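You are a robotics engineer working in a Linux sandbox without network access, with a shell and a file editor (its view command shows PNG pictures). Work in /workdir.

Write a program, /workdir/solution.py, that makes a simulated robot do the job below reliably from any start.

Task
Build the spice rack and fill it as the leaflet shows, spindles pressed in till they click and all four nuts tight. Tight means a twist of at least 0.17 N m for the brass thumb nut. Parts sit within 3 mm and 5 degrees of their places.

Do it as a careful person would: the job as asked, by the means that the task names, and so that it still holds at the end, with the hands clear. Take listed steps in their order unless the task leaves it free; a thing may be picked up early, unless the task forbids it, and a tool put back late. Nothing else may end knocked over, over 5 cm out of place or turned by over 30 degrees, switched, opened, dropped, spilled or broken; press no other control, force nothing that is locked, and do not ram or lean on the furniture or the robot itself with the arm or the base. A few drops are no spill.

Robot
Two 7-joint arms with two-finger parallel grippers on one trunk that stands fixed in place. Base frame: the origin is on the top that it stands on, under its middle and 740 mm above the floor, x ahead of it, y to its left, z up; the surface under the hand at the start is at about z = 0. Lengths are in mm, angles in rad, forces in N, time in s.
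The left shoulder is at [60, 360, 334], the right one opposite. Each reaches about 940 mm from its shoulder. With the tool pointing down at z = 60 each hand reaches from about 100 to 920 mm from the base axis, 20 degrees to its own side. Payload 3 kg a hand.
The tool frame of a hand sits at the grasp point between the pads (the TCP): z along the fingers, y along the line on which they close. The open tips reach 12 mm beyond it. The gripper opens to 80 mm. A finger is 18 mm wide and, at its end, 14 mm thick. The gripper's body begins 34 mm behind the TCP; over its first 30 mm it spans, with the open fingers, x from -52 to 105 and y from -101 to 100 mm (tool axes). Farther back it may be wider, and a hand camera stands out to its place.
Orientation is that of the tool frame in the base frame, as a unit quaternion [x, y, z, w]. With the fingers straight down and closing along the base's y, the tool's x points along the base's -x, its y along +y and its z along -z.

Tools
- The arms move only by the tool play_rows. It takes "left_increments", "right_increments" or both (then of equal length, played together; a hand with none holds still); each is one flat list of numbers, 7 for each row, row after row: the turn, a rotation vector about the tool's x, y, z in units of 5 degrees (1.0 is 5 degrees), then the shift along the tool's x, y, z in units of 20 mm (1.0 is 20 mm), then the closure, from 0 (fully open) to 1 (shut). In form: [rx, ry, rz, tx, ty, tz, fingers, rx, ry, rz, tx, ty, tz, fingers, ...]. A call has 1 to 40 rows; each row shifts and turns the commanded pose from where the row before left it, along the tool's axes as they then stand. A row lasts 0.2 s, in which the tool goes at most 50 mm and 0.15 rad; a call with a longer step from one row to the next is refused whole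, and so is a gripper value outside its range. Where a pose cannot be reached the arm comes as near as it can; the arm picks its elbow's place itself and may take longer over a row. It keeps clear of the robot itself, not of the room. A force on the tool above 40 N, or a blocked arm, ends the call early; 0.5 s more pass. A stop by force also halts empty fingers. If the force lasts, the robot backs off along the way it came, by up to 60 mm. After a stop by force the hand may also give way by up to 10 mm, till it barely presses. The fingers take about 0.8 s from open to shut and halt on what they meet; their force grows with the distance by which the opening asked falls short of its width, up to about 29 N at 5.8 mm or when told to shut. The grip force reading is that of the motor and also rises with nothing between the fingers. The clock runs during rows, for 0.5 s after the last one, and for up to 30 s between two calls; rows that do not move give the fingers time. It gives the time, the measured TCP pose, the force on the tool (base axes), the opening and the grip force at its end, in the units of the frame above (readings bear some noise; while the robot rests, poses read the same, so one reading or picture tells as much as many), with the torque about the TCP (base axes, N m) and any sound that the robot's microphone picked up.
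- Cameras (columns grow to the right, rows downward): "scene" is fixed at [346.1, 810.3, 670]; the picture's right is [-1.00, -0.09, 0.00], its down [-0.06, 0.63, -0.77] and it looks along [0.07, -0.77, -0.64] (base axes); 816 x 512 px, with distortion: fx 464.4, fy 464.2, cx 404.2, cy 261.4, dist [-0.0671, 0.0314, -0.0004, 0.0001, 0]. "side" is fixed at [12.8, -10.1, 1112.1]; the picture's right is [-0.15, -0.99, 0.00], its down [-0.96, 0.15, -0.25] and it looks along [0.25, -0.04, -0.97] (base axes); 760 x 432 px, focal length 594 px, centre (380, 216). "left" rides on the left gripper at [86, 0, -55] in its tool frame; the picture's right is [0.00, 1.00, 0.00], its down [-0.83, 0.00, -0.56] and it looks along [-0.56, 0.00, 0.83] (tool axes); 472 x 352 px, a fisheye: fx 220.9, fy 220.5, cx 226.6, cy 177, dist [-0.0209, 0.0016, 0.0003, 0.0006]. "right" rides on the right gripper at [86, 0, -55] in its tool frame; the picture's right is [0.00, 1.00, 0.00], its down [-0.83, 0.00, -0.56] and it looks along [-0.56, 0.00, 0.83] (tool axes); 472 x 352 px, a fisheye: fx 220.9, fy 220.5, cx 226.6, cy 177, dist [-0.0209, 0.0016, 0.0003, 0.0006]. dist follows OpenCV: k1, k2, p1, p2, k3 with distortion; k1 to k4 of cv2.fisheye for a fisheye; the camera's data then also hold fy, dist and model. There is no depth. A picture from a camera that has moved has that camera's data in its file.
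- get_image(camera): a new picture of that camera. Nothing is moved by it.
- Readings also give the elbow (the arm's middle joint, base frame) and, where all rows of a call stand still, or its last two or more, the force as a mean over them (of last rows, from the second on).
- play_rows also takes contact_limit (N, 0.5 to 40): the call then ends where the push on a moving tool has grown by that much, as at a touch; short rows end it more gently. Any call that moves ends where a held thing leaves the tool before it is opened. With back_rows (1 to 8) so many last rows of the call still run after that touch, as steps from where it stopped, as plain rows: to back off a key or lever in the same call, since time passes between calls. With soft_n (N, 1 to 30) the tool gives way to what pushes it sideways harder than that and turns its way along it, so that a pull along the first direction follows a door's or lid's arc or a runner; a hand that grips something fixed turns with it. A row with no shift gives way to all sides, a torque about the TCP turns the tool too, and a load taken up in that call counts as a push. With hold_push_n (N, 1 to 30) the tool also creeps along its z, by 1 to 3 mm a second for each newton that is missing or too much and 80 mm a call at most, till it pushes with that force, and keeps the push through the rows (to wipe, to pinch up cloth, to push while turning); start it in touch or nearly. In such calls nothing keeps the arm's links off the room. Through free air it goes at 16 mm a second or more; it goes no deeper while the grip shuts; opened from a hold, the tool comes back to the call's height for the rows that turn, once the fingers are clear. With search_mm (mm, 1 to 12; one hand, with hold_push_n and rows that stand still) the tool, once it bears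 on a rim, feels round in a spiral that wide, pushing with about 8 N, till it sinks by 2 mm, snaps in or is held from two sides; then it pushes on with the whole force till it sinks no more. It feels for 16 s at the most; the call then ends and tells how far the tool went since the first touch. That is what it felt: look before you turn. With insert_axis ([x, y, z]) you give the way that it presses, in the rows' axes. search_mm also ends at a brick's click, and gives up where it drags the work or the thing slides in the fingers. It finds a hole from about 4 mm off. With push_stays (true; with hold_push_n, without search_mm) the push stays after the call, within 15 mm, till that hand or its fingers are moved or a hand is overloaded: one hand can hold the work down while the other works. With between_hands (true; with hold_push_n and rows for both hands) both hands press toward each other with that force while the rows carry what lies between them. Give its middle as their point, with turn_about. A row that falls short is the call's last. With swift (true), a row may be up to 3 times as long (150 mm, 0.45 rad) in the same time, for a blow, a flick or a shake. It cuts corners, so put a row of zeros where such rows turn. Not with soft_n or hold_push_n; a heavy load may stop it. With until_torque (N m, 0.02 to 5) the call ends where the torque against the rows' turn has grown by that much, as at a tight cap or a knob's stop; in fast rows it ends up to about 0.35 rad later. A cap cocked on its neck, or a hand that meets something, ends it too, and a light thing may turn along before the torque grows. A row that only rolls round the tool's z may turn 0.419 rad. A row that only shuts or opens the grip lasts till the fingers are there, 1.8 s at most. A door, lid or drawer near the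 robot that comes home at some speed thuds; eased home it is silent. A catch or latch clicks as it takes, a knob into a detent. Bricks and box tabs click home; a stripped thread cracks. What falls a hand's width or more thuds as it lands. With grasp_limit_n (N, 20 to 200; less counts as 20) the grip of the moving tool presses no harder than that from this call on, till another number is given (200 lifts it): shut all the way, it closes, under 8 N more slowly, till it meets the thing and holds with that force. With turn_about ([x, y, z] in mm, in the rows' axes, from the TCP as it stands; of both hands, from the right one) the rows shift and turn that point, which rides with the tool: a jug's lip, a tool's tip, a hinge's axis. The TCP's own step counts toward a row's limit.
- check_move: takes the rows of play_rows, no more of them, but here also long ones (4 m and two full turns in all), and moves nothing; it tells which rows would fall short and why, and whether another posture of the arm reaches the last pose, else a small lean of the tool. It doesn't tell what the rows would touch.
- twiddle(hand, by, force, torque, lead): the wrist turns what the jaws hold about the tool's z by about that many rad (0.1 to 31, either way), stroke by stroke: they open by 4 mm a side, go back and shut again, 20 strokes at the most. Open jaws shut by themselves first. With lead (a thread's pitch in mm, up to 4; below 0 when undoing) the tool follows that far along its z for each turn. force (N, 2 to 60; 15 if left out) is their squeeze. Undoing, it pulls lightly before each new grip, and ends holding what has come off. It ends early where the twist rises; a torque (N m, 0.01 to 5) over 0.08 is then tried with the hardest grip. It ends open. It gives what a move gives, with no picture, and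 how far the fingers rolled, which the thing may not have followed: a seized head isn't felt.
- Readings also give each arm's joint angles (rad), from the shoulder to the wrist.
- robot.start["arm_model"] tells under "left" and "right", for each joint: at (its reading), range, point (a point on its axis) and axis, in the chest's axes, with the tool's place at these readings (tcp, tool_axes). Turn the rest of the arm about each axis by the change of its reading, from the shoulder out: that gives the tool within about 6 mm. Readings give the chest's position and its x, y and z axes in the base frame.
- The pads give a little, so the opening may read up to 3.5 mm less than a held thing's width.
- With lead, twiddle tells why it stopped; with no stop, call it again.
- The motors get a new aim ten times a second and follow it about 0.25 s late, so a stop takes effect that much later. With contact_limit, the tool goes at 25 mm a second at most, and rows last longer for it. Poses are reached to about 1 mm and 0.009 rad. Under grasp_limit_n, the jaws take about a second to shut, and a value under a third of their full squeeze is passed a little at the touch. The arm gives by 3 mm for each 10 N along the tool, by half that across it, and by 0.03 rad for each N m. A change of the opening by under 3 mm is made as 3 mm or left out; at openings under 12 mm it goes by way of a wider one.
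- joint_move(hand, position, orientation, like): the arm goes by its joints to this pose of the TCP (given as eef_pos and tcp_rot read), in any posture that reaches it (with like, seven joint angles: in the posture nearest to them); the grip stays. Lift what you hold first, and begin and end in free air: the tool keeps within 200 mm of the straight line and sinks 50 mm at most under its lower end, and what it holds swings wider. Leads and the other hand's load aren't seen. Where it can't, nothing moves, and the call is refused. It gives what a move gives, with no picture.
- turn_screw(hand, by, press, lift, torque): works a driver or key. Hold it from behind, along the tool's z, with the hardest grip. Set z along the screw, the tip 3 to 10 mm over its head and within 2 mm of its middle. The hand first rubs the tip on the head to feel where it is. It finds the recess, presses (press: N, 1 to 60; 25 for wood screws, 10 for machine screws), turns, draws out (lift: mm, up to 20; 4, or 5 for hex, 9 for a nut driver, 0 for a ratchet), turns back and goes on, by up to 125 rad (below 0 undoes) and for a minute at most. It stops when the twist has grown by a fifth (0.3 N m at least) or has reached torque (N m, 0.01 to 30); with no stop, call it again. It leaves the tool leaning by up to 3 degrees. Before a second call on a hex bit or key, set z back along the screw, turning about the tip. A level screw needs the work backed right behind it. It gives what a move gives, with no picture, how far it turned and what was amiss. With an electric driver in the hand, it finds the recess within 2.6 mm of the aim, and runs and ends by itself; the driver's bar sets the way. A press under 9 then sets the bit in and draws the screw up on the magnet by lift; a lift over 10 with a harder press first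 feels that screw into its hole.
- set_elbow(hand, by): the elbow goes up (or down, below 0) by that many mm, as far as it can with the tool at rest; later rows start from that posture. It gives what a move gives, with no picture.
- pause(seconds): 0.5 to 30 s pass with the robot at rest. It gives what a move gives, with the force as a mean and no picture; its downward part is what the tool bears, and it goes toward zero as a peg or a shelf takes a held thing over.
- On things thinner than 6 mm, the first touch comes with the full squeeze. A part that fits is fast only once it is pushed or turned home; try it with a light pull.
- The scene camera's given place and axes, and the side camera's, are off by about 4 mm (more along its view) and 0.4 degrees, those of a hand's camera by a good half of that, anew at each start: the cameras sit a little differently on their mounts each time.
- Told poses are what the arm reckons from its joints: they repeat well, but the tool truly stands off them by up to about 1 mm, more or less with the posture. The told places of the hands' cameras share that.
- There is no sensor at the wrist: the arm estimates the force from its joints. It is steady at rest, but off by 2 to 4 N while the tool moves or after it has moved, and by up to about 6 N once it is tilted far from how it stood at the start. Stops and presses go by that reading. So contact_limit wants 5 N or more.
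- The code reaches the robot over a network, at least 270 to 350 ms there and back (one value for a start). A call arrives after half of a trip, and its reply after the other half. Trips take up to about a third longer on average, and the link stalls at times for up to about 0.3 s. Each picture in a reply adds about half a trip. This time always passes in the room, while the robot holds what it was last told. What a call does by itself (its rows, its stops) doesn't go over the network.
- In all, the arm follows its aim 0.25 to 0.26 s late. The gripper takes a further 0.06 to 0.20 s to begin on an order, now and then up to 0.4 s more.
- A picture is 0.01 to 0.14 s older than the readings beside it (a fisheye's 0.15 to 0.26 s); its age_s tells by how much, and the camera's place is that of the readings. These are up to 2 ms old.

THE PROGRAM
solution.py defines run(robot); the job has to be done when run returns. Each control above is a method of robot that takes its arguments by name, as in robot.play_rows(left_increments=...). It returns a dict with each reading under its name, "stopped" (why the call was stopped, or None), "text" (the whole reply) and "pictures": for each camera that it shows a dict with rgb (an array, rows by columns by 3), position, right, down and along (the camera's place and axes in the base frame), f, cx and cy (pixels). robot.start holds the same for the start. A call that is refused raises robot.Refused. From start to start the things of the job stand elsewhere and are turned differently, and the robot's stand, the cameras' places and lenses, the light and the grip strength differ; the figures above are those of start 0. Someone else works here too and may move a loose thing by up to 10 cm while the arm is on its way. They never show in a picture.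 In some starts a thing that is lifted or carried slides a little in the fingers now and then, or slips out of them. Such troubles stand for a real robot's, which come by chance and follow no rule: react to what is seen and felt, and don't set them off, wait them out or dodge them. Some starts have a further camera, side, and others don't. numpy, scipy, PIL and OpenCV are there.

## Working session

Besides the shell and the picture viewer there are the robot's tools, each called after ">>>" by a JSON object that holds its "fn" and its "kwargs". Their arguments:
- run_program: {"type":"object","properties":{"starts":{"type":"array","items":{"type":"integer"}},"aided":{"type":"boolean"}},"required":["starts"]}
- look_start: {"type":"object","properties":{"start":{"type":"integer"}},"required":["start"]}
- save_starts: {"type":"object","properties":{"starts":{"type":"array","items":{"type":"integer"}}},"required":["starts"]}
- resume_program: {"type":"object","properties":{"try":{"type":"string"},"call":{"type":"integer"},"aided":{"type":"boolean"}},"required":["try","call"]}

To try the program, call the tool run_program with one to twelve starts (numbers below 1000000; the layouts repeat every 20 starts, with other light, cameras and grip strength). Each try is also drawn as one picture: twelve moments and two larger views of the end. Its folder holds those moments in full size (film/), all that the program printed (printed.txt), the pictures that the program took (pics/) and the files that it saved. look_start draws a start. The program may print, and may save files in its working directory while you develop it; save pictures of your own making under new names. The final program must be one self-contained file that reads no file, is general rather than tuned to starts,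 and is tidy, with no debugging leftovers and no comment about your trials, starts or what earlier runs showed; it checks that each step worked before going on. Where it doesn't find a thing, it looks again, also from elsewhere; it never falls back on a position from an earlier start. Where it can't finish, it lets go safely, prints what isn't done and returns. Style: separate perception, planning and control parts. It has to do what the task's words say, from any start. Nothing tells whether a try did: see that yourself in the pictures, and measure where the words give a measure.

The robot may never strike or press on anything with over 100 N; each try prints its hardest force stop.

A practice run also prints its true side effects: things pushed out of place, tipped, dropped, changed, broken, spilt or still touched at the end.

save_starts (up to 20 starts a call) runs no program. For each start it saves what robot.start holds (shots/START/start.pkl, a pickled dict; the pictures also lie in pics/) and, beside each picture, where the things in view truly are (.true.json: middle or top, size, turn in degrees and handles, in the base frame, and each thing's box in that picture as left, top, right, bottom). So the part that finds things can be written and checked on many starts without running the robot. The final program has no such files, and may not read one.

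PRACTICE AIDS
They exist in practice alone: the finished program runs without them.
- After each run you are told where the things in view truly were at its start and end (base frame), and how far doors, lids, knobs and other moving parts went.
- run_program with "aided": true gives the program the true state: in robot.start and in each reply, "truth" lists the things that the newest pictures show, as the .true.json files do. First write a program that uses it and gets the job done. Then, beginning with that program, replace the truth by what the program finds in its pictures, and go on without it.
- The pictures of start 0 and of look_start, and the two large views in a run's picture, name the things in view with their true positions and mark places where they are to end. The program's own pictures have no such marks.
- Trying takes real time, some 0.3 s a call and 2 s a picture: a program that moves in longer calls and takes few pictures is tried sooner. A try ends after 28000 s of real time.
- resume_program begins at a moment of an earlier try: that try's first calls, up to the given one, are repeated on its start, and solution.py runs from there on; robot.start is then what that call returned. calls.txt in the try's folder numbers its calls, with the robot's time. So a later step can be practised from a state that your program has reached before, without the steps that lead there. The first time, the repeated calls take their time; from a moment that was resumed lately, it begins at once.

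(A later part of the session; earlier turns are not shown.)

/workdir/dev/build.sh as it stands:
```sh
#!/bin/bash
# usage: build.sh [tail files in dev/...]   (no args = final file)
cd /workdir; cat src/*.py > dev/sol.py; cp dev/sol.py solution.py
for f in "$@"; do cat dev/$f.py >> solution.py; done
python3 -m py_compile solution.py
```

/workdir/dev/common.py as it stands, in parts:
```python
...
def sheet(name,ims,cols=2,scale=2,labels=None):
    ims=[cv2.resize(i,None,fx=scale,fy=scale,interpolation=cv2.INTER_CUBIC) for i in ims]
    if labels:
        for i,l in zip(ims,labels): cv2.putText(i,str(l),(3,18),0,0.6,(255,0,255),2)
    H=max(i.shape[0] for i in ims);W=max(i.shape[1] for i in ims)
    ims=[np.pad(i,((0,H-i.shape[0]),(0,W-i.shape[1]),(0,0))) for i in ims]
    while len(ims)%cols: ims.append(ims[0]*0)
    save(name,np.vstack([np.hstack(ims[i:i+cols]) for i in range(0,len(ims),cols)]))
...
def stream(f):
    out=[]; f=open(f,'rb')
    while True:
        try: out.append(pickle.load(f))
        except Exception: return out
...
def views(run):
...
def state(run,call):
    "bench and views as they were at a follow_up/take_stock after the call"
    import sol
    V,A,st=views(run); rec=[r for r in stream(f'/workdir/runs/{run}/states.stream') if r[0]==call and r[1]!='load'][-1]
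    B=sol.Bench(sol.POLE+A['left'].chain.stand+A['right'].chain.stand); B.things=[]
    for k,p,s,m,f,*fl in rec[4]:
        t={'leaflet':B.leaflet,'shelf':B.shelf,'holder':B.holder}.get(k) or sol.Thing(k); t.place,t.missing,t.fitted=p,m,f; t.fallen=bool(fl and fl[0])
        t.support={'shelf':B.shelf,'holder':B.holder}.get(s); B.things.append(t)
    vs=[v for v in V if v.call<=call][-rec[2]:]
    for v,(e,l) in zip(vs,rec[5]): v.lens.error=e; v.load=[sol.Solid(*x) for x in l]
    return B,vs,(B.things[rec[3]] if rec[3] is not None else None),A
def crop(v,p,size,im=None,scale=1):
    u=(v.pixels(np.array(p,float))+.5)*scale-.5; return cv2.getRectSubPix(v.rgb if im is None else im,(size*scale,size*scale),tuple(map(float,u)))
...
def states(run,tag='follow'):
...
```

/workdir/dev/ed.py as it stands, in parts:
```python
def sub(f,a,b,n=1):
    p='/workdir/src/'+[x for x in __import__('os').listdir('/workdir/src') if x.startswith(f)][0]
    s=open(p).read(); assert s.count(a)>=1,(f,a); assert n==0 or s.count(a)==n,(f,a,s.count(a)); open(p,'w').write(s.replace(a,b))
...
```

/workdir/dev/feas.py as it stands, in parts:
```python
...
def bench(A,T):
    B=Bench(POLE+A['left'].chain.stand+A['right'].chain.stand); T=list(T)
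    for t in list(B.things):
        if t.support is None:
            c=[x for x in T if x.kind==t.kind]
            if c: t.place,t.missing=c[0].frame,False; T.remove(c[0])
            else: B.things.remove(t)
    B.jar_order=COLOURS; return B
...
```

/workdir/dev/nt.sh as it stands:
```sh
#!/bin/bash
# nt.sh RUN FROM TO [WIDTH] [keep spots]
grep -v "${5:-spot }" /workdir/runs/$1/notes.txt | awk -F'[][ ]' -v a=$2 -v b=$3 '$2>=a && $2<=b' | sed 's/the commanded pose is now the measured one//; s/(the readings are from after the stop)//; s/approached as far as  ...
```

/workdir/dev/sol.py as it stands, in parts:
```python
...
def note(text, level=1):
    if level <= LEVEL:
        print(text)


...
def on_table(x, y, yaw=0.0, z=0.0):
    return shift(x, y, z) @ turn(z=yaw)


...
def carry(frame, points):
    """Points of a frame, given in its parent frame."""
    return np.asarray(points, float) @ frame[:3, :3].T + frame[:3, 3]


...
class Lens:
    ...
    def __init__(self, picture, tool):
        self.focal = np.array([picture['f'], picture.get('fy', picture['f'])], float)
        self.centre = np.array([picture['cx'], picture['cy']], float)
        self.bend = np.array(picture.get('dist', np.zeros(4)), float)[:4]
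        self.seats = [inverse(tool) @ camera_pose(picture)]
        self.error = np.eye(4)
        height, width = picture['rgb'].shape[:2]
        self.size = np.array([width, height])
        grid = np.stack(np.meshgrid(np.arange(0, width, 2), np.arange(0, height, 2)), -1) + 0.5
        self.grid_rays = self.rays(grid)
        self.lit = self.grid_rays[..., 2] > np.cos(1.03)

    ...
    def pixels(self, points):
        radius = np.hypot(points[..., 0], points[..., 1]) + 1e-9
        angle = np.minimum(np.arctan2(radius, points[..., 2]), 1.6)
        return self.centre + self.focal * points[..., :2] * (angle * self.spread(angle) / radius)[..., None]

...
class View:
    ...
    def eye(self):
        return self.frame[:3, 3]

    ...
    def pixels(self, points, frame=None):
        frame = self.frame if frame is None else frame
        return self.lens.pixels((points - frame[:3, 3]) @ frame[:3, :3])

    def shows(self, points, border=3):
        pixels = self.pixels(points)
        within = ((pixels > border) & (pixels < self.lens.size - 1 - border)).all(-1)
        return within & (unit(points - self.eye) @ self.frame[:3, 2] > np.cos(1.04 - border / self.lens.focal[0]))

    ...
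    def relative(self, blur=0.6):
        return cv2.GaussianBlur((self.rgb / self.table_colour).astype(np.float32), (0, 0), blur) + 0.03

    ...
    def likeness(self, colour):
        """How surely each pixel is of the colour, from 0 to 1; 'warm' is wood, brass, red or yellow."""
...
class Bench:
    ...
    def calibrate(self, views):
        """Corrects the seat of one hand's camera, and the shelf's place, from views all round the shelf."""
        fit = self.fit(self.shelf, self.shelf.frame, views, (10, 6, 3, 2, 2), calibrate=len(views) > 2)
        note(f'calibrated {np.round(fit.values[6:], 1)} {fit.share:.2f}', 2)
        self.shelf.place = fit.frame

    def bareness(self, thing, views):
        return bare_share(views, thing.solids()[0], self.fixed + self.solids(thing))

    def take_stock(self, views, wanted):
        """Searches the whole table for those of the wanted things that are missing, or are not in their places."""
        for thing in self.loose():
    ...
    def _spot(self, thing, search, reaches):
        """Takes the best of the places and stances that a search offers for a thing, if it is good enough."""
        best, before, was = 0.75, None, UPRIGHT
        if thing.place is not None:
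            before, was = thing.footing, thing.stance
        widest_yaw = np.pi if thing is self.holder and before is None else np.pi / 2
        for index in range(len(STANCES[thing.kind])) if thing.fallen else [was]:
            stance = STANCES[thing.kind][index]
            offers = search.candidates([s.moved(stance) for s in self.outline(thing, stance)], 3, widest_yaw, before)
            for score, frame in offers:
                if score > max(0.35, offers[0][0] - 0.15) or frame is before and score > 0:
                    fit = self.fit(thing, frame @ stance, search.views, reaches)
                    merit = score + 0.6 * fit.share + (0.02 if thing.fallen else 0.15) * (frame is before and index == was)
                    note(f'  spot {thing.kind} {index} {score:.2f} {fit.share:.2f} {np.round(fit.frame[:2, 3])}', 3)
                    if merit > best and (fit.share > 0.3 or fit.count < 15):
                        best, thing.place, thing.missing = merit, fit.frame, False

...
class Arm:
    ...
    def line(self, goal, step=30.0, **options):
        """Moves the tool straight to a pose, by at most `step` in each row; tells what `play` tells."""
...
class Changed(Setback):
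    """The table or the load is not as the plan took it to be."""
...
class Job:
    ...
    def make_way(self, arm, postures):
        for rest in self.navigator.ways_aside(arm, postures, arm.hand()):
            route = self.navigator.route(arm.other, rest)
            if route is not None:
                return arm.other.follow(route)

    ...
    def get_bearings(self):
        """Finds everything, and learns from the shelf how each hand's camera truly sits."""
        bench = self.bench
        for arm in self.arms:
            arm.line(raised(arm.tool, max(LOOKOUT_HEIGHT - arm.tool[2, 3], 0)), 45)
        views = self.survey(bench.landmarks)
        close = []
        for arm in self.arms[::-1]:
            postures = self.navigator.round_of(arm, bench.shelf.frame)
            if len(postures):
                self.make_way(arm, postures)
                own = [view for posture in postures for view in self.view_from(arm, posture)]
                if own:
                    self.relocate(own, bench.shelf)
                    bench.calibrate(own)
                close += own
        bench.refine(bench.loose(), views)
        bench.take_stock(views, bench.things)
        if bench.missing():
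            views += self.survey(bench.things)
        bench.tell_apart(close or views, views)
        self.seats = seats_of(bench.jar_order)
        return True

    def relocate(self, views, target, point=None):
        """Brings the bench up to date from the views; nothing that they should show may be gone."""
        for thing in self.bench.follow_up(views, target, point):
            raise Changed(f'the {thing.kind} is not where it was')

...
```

```bash
cd /workdir; cat src/e_planning.py; cat dev/ed.py
```

```text
# ======================================================================================================
# Planning: free space, postures and routes
# ======================================================================================================

POLE = [cylinder(52, (0, 70)), box((-130, 76), 60, (0, 140)),
        cylinder(26, (0, 1000)).moved(shift(z=120) @ turn(y=-0.23))]
WALL = box((725, 900), 4000, (-100, 2000))
FROM_ITSELF = {'link': 14.0, 'hand': 32.0, 'camera': 21.0, 'finger': 6.0}
FROM_POLE, FROM_OTHER_ARM, FROM_OTHER_COLUMN, TCP_FROM_COLUMNS = 6.0, 52.0, 42.0, 130.0


def gap_to_solids(centres, radii, solids):
    """The least gap between any solid and the spheres of each row."""
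    gaps = np.full(len(centres), 200.0)
    low, high = centres.min((0, 1)), centres.max((0, 1))
    for solid in solids:
        middle = solid.frame[:3, 3]
        if np.linalg.norm(middle - np.clip(middle, low, high)) - np.linalg.norm(solid.half) < 60 + np.max(radii):
            gaps = np.minimum(gaps, (solid.distance(centres) - radii).min(1))
    return gaps


def gap_to_spheres(centres, radii, others, other_radii):
    squares = ((centres ** 2).sum(-1)[:, :, None] + (others ** 2).sum(-1)[:, None]
               - 2 * centres @ others.transpose(0, 2, 1))
    return (np.sqrt(np.maximum(squares, 0)) - radii[:, None] - other_radii).min((1, 2))


def shortfall(value, least, ample):
    """Nothing for an ample value, rising to 1 at the least allowed, infinite below that."""
    return np.where(value < least, np.inf, np.clip((ample - value) / (ample - least), 0, 1) ** 2)


def joint_strain(chain, postures):
    """How near postures are to the joints' limits or to one that failed, and how far from a plain elbow-up one.

    Rows pull a wrist that is turned over back towards the plain posture, so such postures are the last resort.
    """
    strain = (shortfall(chain.slack(postures).min(-1), 0.06, 0.3) + shortfall(postures[..., 3], 0.62, 1.0)
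              + 0.3 * np.abs(postures[..., [2, 4]]).sum(-1) + 4 * ramp(np.abs(postures[..., 4]), 1.3, 2.0))
    for failed in chain.failed:
        strain = strain + 1.5 * np.exp(-(posture_distance(postures, failed) / 0.45) ** 2)
    return np.where(np.isnan(strain), np.inf, strain)


def posture_distance(first, second):
    return np.linalg.norm((first - second) * (1, 1, 0.8, 0.8, 0.5, 0.5, 0.2), axis=-1)


class Space:
    """What one arm has to keep clear of: things, the table, itself and the other arm."""

    def __init__(self, chain, other, things, other_spheres=None):
        self.chain, self.things, self.other = chain, list(things), other_spheres
        self.stands = chain.stand + other.stand
        self.column = [other.stand[1], cylinder(60, (274, 400), x=other.shoulder[0], y=other.shoulder[1])]
        self.axes = [Solid(stand[1].frame, stand[1].half * (0, 0, 1), True) for stand in (chain.stand, other.stand)]

    def hand_gaps(self, tools, hand):
        """Gap from the hand's body and fingers to the things, for tool poses alone."""
        centres = hand[:, :3] @ tools[:, :3, :3].transpose(0, 2, 1) + tools[:, None, :3, 3]
        body = hand[:, 2] < -30
        above = (centres[:, body, 2] - hand[body, 3]).min(1)
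        return np.minimum(gap_to_solids(centres, hand[:, 3], self.things), above)

    def gaps(self, postures, hand):
        """Gaps of the hand to the room and of the links to the room, and the room to spare within the robot itself."""
        chain = self.chain
        links, tool = chain.spheres(postures, hand)
        radii, far = chain.body[:, 3], chain.links >= 2
        of_hand = np.minimum(gap_to_solids(tool, hand[:, 3], self.things + [WALL]), (tool[..., 2] - hand[:, 3]).min(1))
        of_links = np.minimum(gap_to_solids(links[:, far], radii[far], self.things + [WALL]),
                              (links[..., 2] - radii).min(1))
        centres, order = np.concatenate([links, tool], 1), np.append(chain.links, np.full(len(hand), 6))
        margins = np.append(np.full(len(radii), FROM_ITSELF['link']),
                            np.select([hand[:, 2] > -30, hand[:, 0] > 40], [FROM_ITSELF['finger'], FROM_ITSELF['camera']],
                                      FROM_ITSELF['hand']))
        radii = np.append(radii, hand[:, 3])
        inner, far, outer = order <= 1, order >= 2, order >= 4
        spare = [gap_to_solids(centres[:, far], (radii + margins)[far], self.stands),
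                 gap_to_solids(centres[:, far], radii[far] + FROM_POLE, POLE),
                 gap_to_solids(centres[:, far], radii[far] + FROM_OTHER_COLUMN, self.column),
                 gap_to_solids(chain.forward(postures)[:, None, :3, 3], TCP_FROM_COLUMNS, self.axes),
                 gap_to_spheres(centres[:, outer], (radii + margins)[outer], centres[:, inner], radii[inner])]
        if self.other is not None:
            spare.append(gap_to_spheres(centres, radii + FROM_OTHER_ARM, self.other[None, :, :3], self.other[:, 3]))
        return of_hand, of_links, np.min(spare, 0)

    def strain(self, postures, hand):
        """How awkward each posture is; infinite where it cannot be used."""
        _, of_links, spare = self.gaps(postures, hand)
        return shortfall(of_links, 10, 40) + 2.5 * shortfall(spare, 0, 35) + joint_strain(self.chain, postures)

    def reach(self, strokes, hand):
        """For each stroke (tool poses that follow each other), the easiest postures and their strain."""
        strokes = np.asarray(strokes)
        choices = self.chain.postures_for(strokes[:, 0])
        least = joint_strain(self.chain, choices)
        order = np.argsort(least, 1)
        best = np.zeros(strokes.shape[:2] + (7,))
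        strains = np.full(len(strokes), np.inf)
        for ranks in (order[:, :1], order[:, 1:5], order[:, 5:24]):
            which, column = np.nonzero(np.take_along_axis(least, ranks, 1) < strains[:, None] - 0.1)
            postures = choices[which, ranks[which, column]][:, None]
            strain = np.zeros(len(which))
            for index in range(strokes.shape[1]):
                if not len(which):
                    break
                solved, good = self.chain.solve(strokes[which, index], postures[:, -1], 10)
                good &= np.abs(solved - postures[:, -1]).max(1) < 1.0
                strain = np.maximum(strain, self.strain(solved, hand))
                good &= strain < strains[which]
                postures = np.concatenate([postures, solved[:, None]], 1)[good]
                which, strain = which[good], strain[good]
            for row, found, value in zip(which, postures, strain):
                if value < strains[row]:
                    best[row], strains[row] = found[1:], value
        return best, strains

    def route(self, start, goal, hand, margins, random):
        """Postures that lead from the start to the goal by straight joint moves, or None.

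        Away from the two ends the route keeps the margins, which stand for the three kinds of gaps.
        """
        ends = np.array([start, goal])
        at_ends = np.array(self.gaps(ends, hand)).T
        lean = max(np.arccos(-self.chain.forward(ends)[:, 2, 2].clip(-1, 1)).max() + 0.25, 0.9)

        def clear(postures):
            away = np.abs(postures[:, None] - ends).max(2)[:, :, None]
            needed = np.minimum((at_ends - 3 + np.multiply(margins, 2) * away).min(1), margins)
            upright = self.chain.forward(postures)[:, 2, 2] < -np.cos(lean)
            return (np.array(self.gaps(postures, hand)).T >= needed).all(1) & upright

        def free(first, second):
            return clear(np.linspace(first, second, int(np.abs(second - first).max() / 0.04) + 2)).all()

        if free(start, goal):
            return [goal]
        stops = self._stops(ends, random)
        nodes = np.concatenate([ends, stops[clear(stops)]])
        lengths = posture_distance(nodes[:, None], nodes) + 0.3
        known = set()
        for _ in range(250):
            before = dijkstra(np.where(np.isfinite(lengths), lengths, 0), indices=1, return_predecessors=True)[1]
            path = [0]
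            while path[-1] > 1 or len(path) == 1:
                path.append(before[path[-1]])
            if path[-1] < 0:
                return None
            for edge in zip(path, path[1:]):
                if edge not in known and not free(nodes[edge[0]], nodes[edge[1]]):
                    lengths[edge] = lengths[edge[::-1]] = np.inf
                    break
                known.add(edge)
            else:
                return list(nodes[path[1:]])
        return None

    def _stops(self, ends, random):
        """Postures to pass through: above both ends, above the way between them, and round about."""
        chain = self.chain
        shares = np.concatenate([np.repeat([0, 1], 14), random.uniform(0, 1, 24)])[:, None]
        postures = ends[0] + shares * (ends[1] - ends[0])
        goals = chain.forward(postures)
        goals[:, 2, 3] += np.resize([40, 80, 130, 200, 260], len(goals))
        loose = np.arange(len(goals)) % 14 >= 4
        goals[loose, :2, 3] += random.normal(0, 80, (loose.sum(), 2))
        raised = chain.solve(goals, postures)[0]
        choices = chain.postures_for(goals)
        easy = np.nan_to_num(choices[np.arange(len(goals)), joint_strain(chain, choices).argmin(1)])
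        scattered = raised + random.normal(0, 0.25, raised.shape)
        return np.clip(np.concatenate([raised, easy[::2], scattered[::2]]), chain.low + 0.1, chain.high - 0.1)


def resting_postures(chain):
    """High, folded postures in which an arm is out of the other's way."""
    outward = np.sign(chain.shoulder[1]) * chain.sense
    return np.array([[outward * bearing, -0.45, 0, 1.75, 0, 1.6, -0.8] for bearing in (0.6, 0.0, 1.1, 1.6, 2.2, -0.5)])
def sub(f,a,b,n=1):
    p='/workdir/src/'+[x for x in __import__('os').listdir('/workdir/src') if x.startswith(f)][0]
    s=open(p).read(); assert s.count(a)>=1,(f,a); assert n==0 or s.count(a)==n,(f,a,s.count(a)); open(p,'w').write(s.replace(a,b))
def between(f,a,b,new):
    "replaces from the start of a up to (not including) b"
    p='/workdir/src/'+[x for x in __import__('os').listdir('/workdir/src') if x.startswith(f)][0]
    s=open(p).read(); assert s.count(a)==1,(f,a,s.count(a)); i=s.index(a); j=s.index(b,i+1) if b else len(s); open(p,'w').write(s[:i]+new+s[j:])
```

```bash
cd /workdir/dev; python3 - <<'E'
from ed import *
sub('c0',"        self.error = np.eye(4)\n","        self.error, self.is_calibrated = np.eye(4), False\n")
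sub('c2','''        """Corrects the seat of one hand's camera, and the shelf's place, from views all round the shelf."""
        fit = self.fit(self.shelf, self.shelf.frame, views, (10, 6, 3, 2, 2), calibrate=len(views) > 2)
        note(f'calibrated {np.round(fit.values[6:], 1)} {fit.share:.2f}', 2)
        self.shelf.place = fit.frame
''','''        """Corrects the seat of one hand's camera, and the shelf's place, from views all round the shelf."""
        lens = views[0].lens
        fit = self.fit(self.shelf, self.shelf.frame, views, (10, 6, 3, 2, 2), calibrate=True)
        note(f'calibrated {np.round(fit.values[6:], 1)} {fit.share:.2f}', 2)
        lens.is_calibrated = fit.share > 0.5
        if lens.is_calibrated:
            self.shelf.place = fit.frame
        else:
            lens.error = np.eye(4)
''')
sub('c2',"        widest_yaw = np.pi if thing is self.holder","        least_share = 0.3 if all(view.lens.is_calibrated for view in search.views) else 0.05\n        widest_yaw = np.pi if thing is self.holder")
sub('c2',"(fit.share > 0.3 or fit.count < 15)","(fit.share > least_share or fit.count < 15)")
sub('h','''                if own:
                    self.relocate(own, bench.shelf)
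                    bench.calibrate(own)
''','''                if len(own) > 2:
                    self.relocate(own, bench.shelf)
                    bench.calibrate(own)
                    if not arm.lens.is_calibrated:
                        raise Changed('the outline of the shelf was not made out')
''')
sub('h',"            if len(postures):\n                self.make_way(arm, postures)\n                own","            if len(postures):\n                self.make_way(arm, postures)\n                own")
E
sed -i 's/for v,(e,l) in zip(vs,rec\[5\]): v.lens.error=e;/for v,(e,l) in zip(vs,rec[5]): v.lens.error=e; v.lens.is_calibrated=abs(e[0,3])>0;/' common.py
cd ..; dev/nt.sh 027_start51 60 900 150 | grep -v "TRUE\|  down\|  grip\| load z\|twiddle\| nut [0-9]\|pushed\|  board" | head -130
```

```text
[65 143s] grip 12.9 miss [-0.2 0. -0.1]
[75 158s] play_rows: heard: thud | stopped in row 2 (right hand): the held thing left the tool; 
[75 158s] SETBACK the right hand did not get there: stopped in row 2 (right hand): the held thing left the tool; 
[105 208s] shelf by right cost 0.4 stance 0 tilt 0.0>0.0 x 0 to [300. 100.]
[116 235s] grip 12.7 miss [ 0.1 -0.2 0.3]
[125 254s] down [-0.2 0.4 0.1]
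[127 257s] back board by left cost 0.6 stance 0 tilt 0.0>0.0 x -28
[138 283s] board [-0.1 0.1 0.1] 1.00
[141 292s] grip 8.5 miss [ 0.2 -0. 0.5]
[151 311s] down [0.5 0.7 1.6]
[152 329s] play_rows: the left tool went since the first touch: [-0.5, 0.6, -0.5]
[152 329s] felt [-0.1 -0. -0.5]
[154 333s] spindle by right cost 0.1 stance 0 tilt 0.0>0.0 x 0
[166 360s] grip 12.7 miss [ 0.3 0.1 -0.1]
[170 370s] INJECT spindle at [440. 59. 169.]
[171 371s] play_rows: heard: thud
[173 375s] SETBACK the spindle slipped out of the jaws
[203 426s] spindle by right cost 0.3 stance 0 tilt 0.0>0.0 x 0
[213 469s] grip 12.7 miss [ 0.3 -0.4 -0.4]
[226 497s] down [0.4 0.6 1. ]
[227 499s] play_rows: heard: snap
[229 503s] spindle by left cost 0.5 stance 0 tilt 0.1>0.1 x 0
[240 537s] grip 12.5 miss [-0.1 0.2 0.2]
[250 557s] down [0.4 0.3 1.4]
[251 559s] play_rows: heard: snap
[253 562s] SETBACK no hand gets the spindle to its place
[253 562s] GAVE UP spindle: no hand gets the spindle to its place
[253 562s] end board by left cost 0.1 stance 0 tilt 0.0>0.0 x 0
[261 608s] grip 21.3 miss [-0.5 -0.5 0.4]
[272 630s] down [-0.1 -0.8 -0. ]
[274 633s] end board by left cost 11.0 stance 0 tilt 0.2>0.2 x 0 to [380. -80.]
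[285 654s] play_rows: left hand out of reach, : row 1 (row 1: the arm would meet the robot's body; short by 8.0 mm and 0.0 rad)
[285 654s] SETBACK the left hand did not get there: out of reach
[286 656s] end board by left cost 10.5 stance 0 tilt 0.2>0.2 x 0 to [380. -80.]
[300 688s] play_rows: left hand out of reach, : row 1 (row 1: the arm would meet the robot's body; short by 8.0 mm and 0.0 rad)
[300 688s] SETBACK the left hand did not get there: out of reach
[301 690s] end board by left cost 10.8 stance 0 tilt 0.2>0.2 x 0 to [380. -80.]
[311 715s] play_rows: left hand out of reach, : row 1 (row 1: the arm would meet the robot's body; short by 8.0 mm and 0.0 rad)
[311 715s] SETBACK the left hand did not get there: out of reach
[312 716s] end board by left cost 11.4 stance 0 tilt 0.2>0.2 x 0 to [380. -80.]
[323 739s] play_rows: left hand out of reach, : row 1 (row 1: the arm would meet the robot's body; short by 8.0 mm and 0.0 rad)
[323 739s] SETBACK the left hand did not get there: out of reach
[324 741s] end board by left cost 11.8 stance 0 tilt 0.2>0.2 x 0 to [380. -80.]
[337 769s] play_rows: left hand out of reach, : row 1 (row 1: the arm would meet the robot's body; short by 8.0 mm and 0.0 rad)
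[337 769s] SETBACK the left hand did not get there: out of reach
[337 769s] GAVE UP end board: the left hand did not get there: out of reach
[338 770s] nut by left cost 0.1 stance 0 tilt 0.0>0.0 x 0
[348 792s] grip 20.9 miss [-0.5 -0. -0. ]
[353 803s] play_rows: the left wrist leant on something, up to 12 N | stopped in row 7 (left hand): the arm was blocked; 
[353 803s] INJECT nut at [ 480. -141. 119.]
[354 805s] play_rows: heard: thud
[356 808s] SETBACK the nut slipped out of the jaws
[381 846s] nut by right cost 2.6 stance 0 tilt 0.0>0.0 x 0
[396 883s] grip 19.6 miss [0. 0.6 0.6]
[402 895s] INJECT nut at [160. 80. 128.]
[405 900s] SETBACK the nut slipped out of the jaws
[435 950s] nut by right cost 2.3 stance 0 tilt 0.5>0.5 x 0 to [420. 160.]
[447 1005s] grip 19.6 miss [-0.5 0.2 0.3]
[458 1028s] down [-0.4 0.5 -0.1]
[460 1031s] nut by right cost 0.1 stance 0 tilt 0.0>0.0 x 0
[469 1079s] grip 19.6 miss [ 0.1 -0.3 0.6]
[474 1091s] play_rows: the right wrist leant on something, up to 9 N
[474 1091s] INJECT nut at [ 540. -200. 152.]
[475 1092s] play_rows: the right wrist leant on something, up to 8 N | heard: thud
[476 1094s] play_rows: the right wrist leant on something, up to 7 N
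[477 1096s] play_rows: the right wrist leant on something, up to 7 N
[477 1096s] SETBACK the nut slipped out of the jaws
[507 1146s] nut by right cost 0.1 stance 0 tilt 0.0>0.0 x 0
[513 1185s] SETBACK the way down is not as planned
[513 1185s] nut by right cost 8.3 stance 1 tilt 0.3>1.3 x 5
[519 1222s] SETBACK the way down is not as planned
[519 1222s] nut by right cost 0.1 stance 0 tilt 0.0>0.0 x 0
[524 1258s] SETBACK the way down is not as planned
[524 1258s] nut by right cost 8.3 stance 1 tilt 0.3>1.3 x 5
[530 1296s] SETBACK the way down is not as planned
[530 1296s] nut by right cost 0.1 stance 0 tilt 0.0>0.0 x 0
[538 1340s] grip 21.1 miss [ 0.5 -0.1 0.3]
[549 1361s] down [-0.4 -0.1 11.3]
[550 1378s] play_rows: the right tool went since the first touch: [-0.5, 0.6, -0.1]
[551 1380s] felt [-0.7 -0.5 10.5]
[561 1401s] down [-0.4 -0.7 -0.9]
[563 1405s] SETBACK the nut did not go in
[563 1405s] nut by left cost 0.1 stance 0 tilt 0.0>0.0 x 0
[572 1452s] SETBACK the way down is not as planned
[572 1452s] nut by left cost 3.9 stance 2 tilt 0.1>0.1 x -4 to [412. -80.]
[579 1498s] grip 20.7 miss [ 0.4 -0.1 -0.1]
[590 1521s] down [0.6 0. 0.9]
[592 1524s] nut by left cost 7.8 stance 2 tilt 0.5>1.1 x -6
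[600 1572s] grip 20.9 miss [ 0.6 0.1 -0.7]
[610 1591s] down [-0.5 0. 13.3]
[611 1608s] play_rows: the left tool went since the first touch: [-5.8, -1.6, -1.2]
[612 1610s] felt [ 0.7 6. 11.4]
[613 1627s] play_rows: the left tool went since the first touch: [-6.2, -0.6, -0.1]
[614 1628s] felt [ 2.7 12.9 11.4]
[624 1649s] down [-1.1 -0. 0.9]
[626 1652s] SETBACK the nut did not go in
[626 1652s] GAVE UP nut: the nut did not go in
[626 1652s] nut by right cost 8.4 stance 0 tilt 0.6>0.6 x 5
[638 1691s] grip 19.6 miss [-0.6 -0.1 -0.5]
[649 1711s] down [0.1 0.6 5.5]
[651 1714s] nut by left cost 16.0 stance 0 tilt 0.0>0.0 x 0
[668 1751s] nut by left cost 10.8 stance 0 tilt 1.0>1.0 x 5 to [ 540. -200.]
[679 1777s] grip 20.7 miss [ 0.4 -0.3 -0.1]
[681 1780s] SETBACK the nut cannot be set down as it is held
[692 1802s] down [ 0.2 -0.1 5.7]
[694 1804s] nut by right cost 0.1 stance 0 tilt 0.0>0.0 x 0
[709 1834s] SETBACK no hand gets the nut to its place
[709 1834s] GAVE UP nut: no hand gets the nut to its place
[709 1834s] red jar by right cost 0.2 stance 0 tilt 0.0>0.0 x 0
[719 1855s] grip 43.1 miss [-0.2 -0.2 -0.3]
[726 1867s] SETBACK the way down is not as planned
[735 1889s] down [-0.7 0.3 0.4]
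[737 1892s] yellow jar by right cost 0.1 stance 0 tilt 0.0>0.0 x 0
[745 1909s] grip 43.1 miss [-0.2 -0.4 0.7]
[747 1913s] play_rows: stopped in row 5 (right hand): the held thing left the tool; 
[747 1913s] SETBACK the right hand did not get there: stopped in row 5 (right hand): the held thing left the tool; 
[812 2027s] SETBACK not found: yellow jar
[876 2140s] SETBACK not found: yellow jar
[876 2140s] GAVE UP yellow jar: not found: yellow jar
[876 2140s] green jar by left cost 3.4 stance 0 tilt 0.5>0.5 x 0
[887 2188s] grip 43.1 miss [0.2 0.2 0.2]
[893 2200s] INJECT green jar at [179. -59. 174.]
[894 2201s] play_rows: heard: thud
[896 2205s] SETBACK the green jar slipped out of the jaws
```

```bash
cd /workdir/dev; cat slips.py drops.py | cut -c1-220; python3 drops.py 022 025 027 2>&1 | cut -c1-200 | head -70
```

```text
from common import *
import sys,glob,re
for d in sorted(sum((glob.glob(f'/workdir/runs/{p}*') for p in sys.argv[1:]),[])):
    run=d.split('/')[-1]
    try: st,it=log(run)
    except Exception: continue
    notes=open(d+'/notes.txt').read()
    for i,(n,k,r) in enumerate(it):
        if isinstance(r,dict) and 'held thing' in (r.get('stopped') or ''):
            h='left' if '(left' in r['stopped'] else 'right'
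            g=[(int(a),b) for a,b in re.findall(r'\[(\d+) \d+s\] +grip (.*)',notes) if int(a)<=i][-1]
            kind=[b for a,b in re.findall(r'\[(\d+) \d+s\] ([a-z ]+) by ',notes) if int(a)<=i][-1]
            r0=it[g[0]-1][2]; p0=np.array(r0[h+'_eef_pos']); p=np.array(r[h+'_eef_pos'])
            print(run[4:],i+1,kind,n,'calls since grip',i+1-g[0],'dt %.1f'%(r['time']-r0['time']),'moved',np.round(p-p0),'grip',r0[h+'_grip_force'],r.get('heard'))
from common import *
import sys,glob,re
NM={'red jar':'paprika','yellow jar':'turmeric','green jar':'oregano','black jar':'pepper','shelf':'shelf'}
for d in sorted(sum((glob.glob(f'/workdir/runs/{p}*') for p in sys.argv[1:]),[])):
    run=d.split('/')[-1]
    try: st,it=log(run)
    except Exception: continue
    notes=open(d+'/notes.txt').read()
    for i,(n,k,r) in enumerate(it):
        if isinstance(r,dict) and 'held thing' in (r.get('stopped') or ''):
            h='left' if '(left' in r['stopped'] else 'right'
            kind=[b for a,b in re.findall(r'\[(\d+) \d+s\] ([a-z ]+) by ',notes) if int(a)<=i][-1]; p=np.array(r[h+'_eef_pos']); out=[]
            for j in range(i,min(i+26,len(it))):
                q=it[j][2]
                T=[t for t in (q.get('truth') or []) if NM.get(kind,kind) in t['name']] if isinstance(q,dict) else []
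                if T:
                    t=min(T,key=lambda t:np.linalg.norm(np.array(t['centre'][:2])-p[:2])-3*t['tilt']); s='%s z%d t%s'%(np.round(np.array(t['centre'][:2])-p[:2]).astype(int),t['centre'][2],t['tilt'])
                    if not out or s not in out[-1]: out.append('+%.0fs '%(q['time']-r['time'])+s)
            print(run[4:],i+1,kind,np.round(p),' | '.join(out[:2]+out[2:][-2:]))
start29 181 spindle [381. -24. 201.] +0s [ 31 -14] z22 t103
start32 362 nut [282. 343.  50.] +0s [-1  1] z9 t0
start32 405 nut [282. 343.  34.] +0s [2 0] z9 t0
start14 157 spindle [244.  28. 177.] +0s [-48 -14] z8 t88 | +2s [-76  12] z7 t90
start16 573 black jar [179.  39. 192.] +0s [-25 -57] z23 t89 | +1s [-24 -56] z22 t90
start18 491 red jar [ 249. -309.  164.] +0s [ 5 -7] z48 t6 | +2s [ 2 -2] z46 t0
start19 247 bored rail [391. 405. 136.] +0s [-6 12] z5 t0
start40 435 nut [420.   1.  34.] +0s [-1  1] z9 t0
start43 146 spindle [ 266. -475.  144.] +0s [0 0] z40 t1 | +1s [0 0] z40 t0 | +38s [0 0] z142 t0 | +40s [-48  10] z40 t0
start43 258 end board [475. 145. 133.] +0s [-25  -7] z25 t0
start43 500 nut [179.  34. 123.] +0s [-54  23] z11 t90 | +2s [-55  21] z10 t90
start43 622 nut [440. -59.  98.] +0s [-23  13] z9 t0
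start45 373 red jar [401. 198. 194.] +0s [46 56] z22 t90
start48 636 red jar [ 102. -617.  173.] +0s [-4 -4] z47 t2 | +2s [-5 -3] z46 t0
start51 75 shelf [300. 100. 114.] +0s [-2  1] z47 t1 | +2s [-2  0] z45 t0
start51 747 yellow jar [327. 298. 193.] +0s [  1 -89] z27 t92 | +2s [  1 -88] z22 t90
start52 179 end board [270. 246.  65.] +0s [18 -9] z25 t0
start52 649 yellow jar [459. -99. 107.] +0s [0 1] z46 t0
```

```bash
cd /workdir/dev; ./build.sh devlog inject; cat > lj.py <<'E'
from common import *
import sol,pickle
CASES=[('027_start46','yellow',(172,33)),('027_start48','yellow',(425,123)),('027_start50','yellow',(392,-27)),('027_start52','yellow',(131,12)),('027_start53','yellow',(410,30)),('027_start51','yellow',(328,210)),('027_start51','green',(175,-47)),('025_start16','black',(155,-17)),('025_start45','red',(447,254))]
if __name__=='__main__':
  ims=[];keep={}
  for run,c,p in CASES:
    V,A,st=views(run)
    nm={'red':'paprika','yellow':'turmeric','green':'oregano','black':'pepper'}[c]
    vs=[]
    for v in V:
        T=[t for t in v.truth or [] if nm in t['name'] and t['tilt']>80 and np.linalg.norm(np.array(t['centre'][:2])-p)<25]
        if T and v.shows(np.array([[*p,22.]]),25)[0]: vs.append((np.linalg.norm(v.eye-(*p,22)),v,T[0]))
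    vs.sort(key=lambda x:x[0]); print(run,c,len(vs),[(v.call,int(d)) for d,v,t in vs[:4]],vs and {k:vs[0][2][k] for k in('centre','yaw','tilt','size')})
    for d,v,t in vs[:1]+vs[len(vs)//4:][:1]: ims.append(crop(v,t['centre'],80))
  sheet('o.png',ims,6,2.2)
E
python3 lj.py
```

```text
027_start46 yellow 32 [(808, 326), (794, 345), (653, 398), (718, 398)] {'centre': [172.0, 33.0, 22.0], 'yaw': -46.0, 'tilt': 90, 'size': [44.0, 44.0, 92.0]}
027_start48 yellow 32 [(855, 241), (857, 298), (711, 400), (773, 400)] {'centre': [425.0, 123.0, 22.0], 'yaw': -122.0, 'tilt': 90, 'size': [44.0, 44.0, 92.0]}
027_start50 yellow 34 [(793, 275), (796, 315), (821, 331), (672, 402)] {'centre': [392.0, -27.0, 22.0], 'yaw': -45.0, 'tilt': 90, 'size': [44.0, 44.0, 92.0]}
027_start52 yellow 33 [(862, 309), (840, 310), (837, 328), (859, 335)] {'centre': [131.0, 12.0, 22.0], 'yaw': 135.0, 'tilt': 90, 'size': [44.0, 44.0, 92.0]}
027_start53 yellow 32 [(716, 309), (740, 331), (713, 358), (635, 402)] {'centre': [410.0, 30.0, 22.0], 'yaw': -135.0, 'tilt': 90, 'size': [44.0, 44.0, 92.0]}
027_start51 yellow 80 [(1119, 265), (1083, 300), (1165, 314), (1203, 336)] {'centre': [328.0, 210.0, 22.0], 'yaw': 180.0, 'tilt': 90, 'size': [44.0, 44.0, 92.0]}
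027_start51 green 56 [(1131, 236), (1049, 237), (1211, 239), (1134, 242)] {'centre': [175.0, -46.0, 22.0], 'yaw': -165.0, 'tilt': 90, 'size': [44.0, 44.0, 92.0]}
025_start16 black 84 [(595, 399), (851, 399), (659, 399), (723, 399)] {'centre': [155.0, -17.0, 22.0], 'yaw': 156.0, 'tilt': 90, 'size': [44.0, 44.0, 92.0]}
025_start45 red 84 [(474, 402), (666, 402), (730, 402), (602, 402)] {'centre': [447.0, 254.0, 22.0], 'yaw': -39.0, 'tilt': 90, 'size': [44.0, 44.0, 92.0]}
```

View /workdir/dev/o.png

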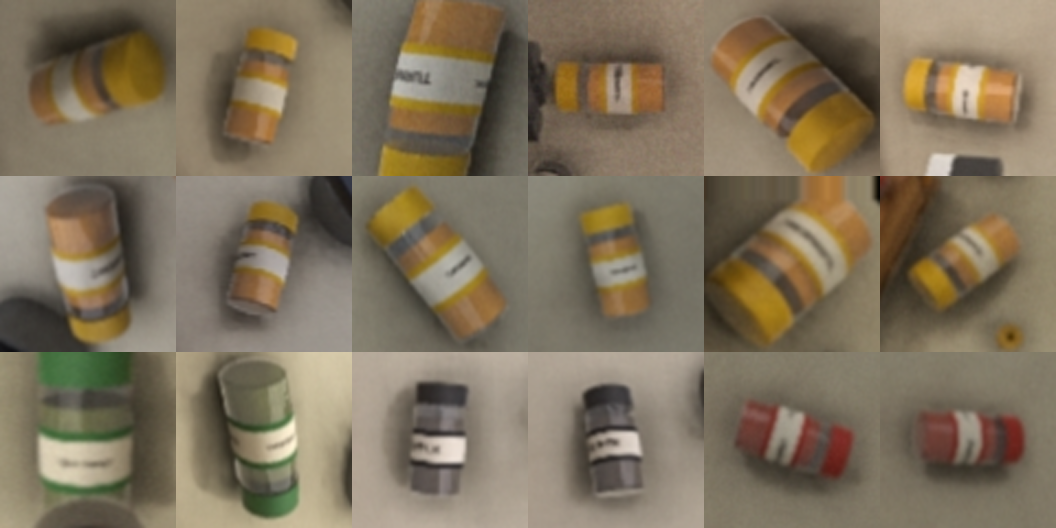

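```bash
cd /workdir/dev; cat > lj2.py <<'E'
from lj import *
ims=[];data=[]
for run,c,p in CASES:
    V,A,st=views(run)
    rec=[r for r in stream(f'/workdir/runs/{run}/states.stream') if r[1]=='follow'] if os.path.exists(f'/workdir/runs/{run}/states.stream') else []
    nm={'red':'paprika','yellow':'turmeric','green':'oregano','black':'pepper'}[c]
    vs=[]
    for v in V:
        T=[t for t in v.truth or [] if nm in t['name'] and t['tilt']>80 and np.linalg.norm(np.array(t['centre'][:2])-p)<25]
        if T and v.shows(np.array([[*p,22.]]),25)[0]: vs.append((np.hypot(*(v.eye[:2]-p)),v,T[0]))
    vs.sort(key=lambda x:x[0]); d,v,t=vs[0]
    for r in rec:
        own=[x for x in V if x.call<=r[0]][-r[2]:]
        for x,(e,l) in zip(own,r[5]): x.lens.error=e
    F=sol.on_table(*t['centre'][:2],np.radians(t['yaw']),40)
    U,W=np.meshgrid(np.arange(-60,60,.5),np.arange(30,-30,-.5)); 
    q=v.pixels(sol.carry(F,np.stack([U,W,0*U-18+np.sqrt(np.maximum(22**2-W**2,0))],-1))).astype(np.float32)
    g=lambda im:cv2.remap(im,q[...,0],q[...,1],cv2.INTER_CUBIC)
    grey=lambda m:np.repeat(np.clip(g(m.astype(np.float32)),0,1)[...,None]*255,3,2).astype(np.uint8)
    im=g(v.rgb)
    for u in range(-46,47,10): cv2.line(im,(int((u+60)*2),0),(int((u+60)*2),6),(0,0,255),1)
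    ims+=[im,grey(v.likeness(c)),grey(v.likeness('white')),grey(v.likeness('table'))]
    rel=g(v.relative())[50:70].mean(0)
    print(run[4:],c,' '.join(f'{u}:{np.round(rel[(u+60)*2],2)}' for u in(-38,-28,-8,8,28,38)).replace('0.','.'))
sheet('o.png',ims,4,1)
E
python3 lj2.py
```

```text
start46 yellow -38:[.98 .97 .95] -28:[.85 .83 .81] -8:[1.4  1.39 1.38] 8:[1.22 1.2  1.17] 28:[.54 .52 .49] 38:[.73 .71 .7 ]
start48 yellow -38:[.86 .85 .84] -28:[.68 .66 .65] -8:[1.14 1.11 1.02] 8:[1.2  1.17 1.07] 28:[.68 .67 .64] 38:[.8  .78 .76]
start50 yellow -38:[.97 .96 .95] -28:[.85 .83 .8 ] -8:[1.26 1.26 1.29] 8:[1.02 1.01 1.  ] 28:[.51 .49 .47] 38:[.71 .69 .66]
start52 yellow -38:[.83 .81 .79] -28:[.61 .59 .57] -8:[1.11 1.09 1.05] 8:[1.22 1.21 1.19] 28:[.7  .69 .67] 38:[.88 .87 .86]
start53 yellow -38:[.73 .72 .7 ] -28:[.51 .49 .47] -8:[1.12 1.09 1.04] 8:[1.24 1.21 1.19] 28:[.83 .81 .79] 38:[.94 .93 .9 ]
start51 yellow -38:[.82 .81 .8 ] -28:[.6  .59 .56] -8:[1.12 1.09 1.02] 8:[1.13 1.09 1.03] 28:[.5  .47 .45] 38:[.49 .47 .45]
start51 green -38:[.69 .67 .65] -28:[.54 .52 .49] -8:[1.05 1.09 1.11] 8:[1.22 1.29 1.33] 28:[.78 .77 .76] 38:[.93 .94 .92]
start16 black -38:[.73 .73 .7 ] -28:[.55 .54 .52] -8:[.86 .86 .88] 8:[1.17 1.19 1.25] 28:[.78 .77 .76] 38:[.89 .89 .89]
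start45 red -38:[.95 .94 .93] -28:[.85 .83 .83] -8:[1.22 1.11 1.18] 8:[1.04 .94 .98] 28:[.51 .48 .47] 38:[.69 .68 .66]
```

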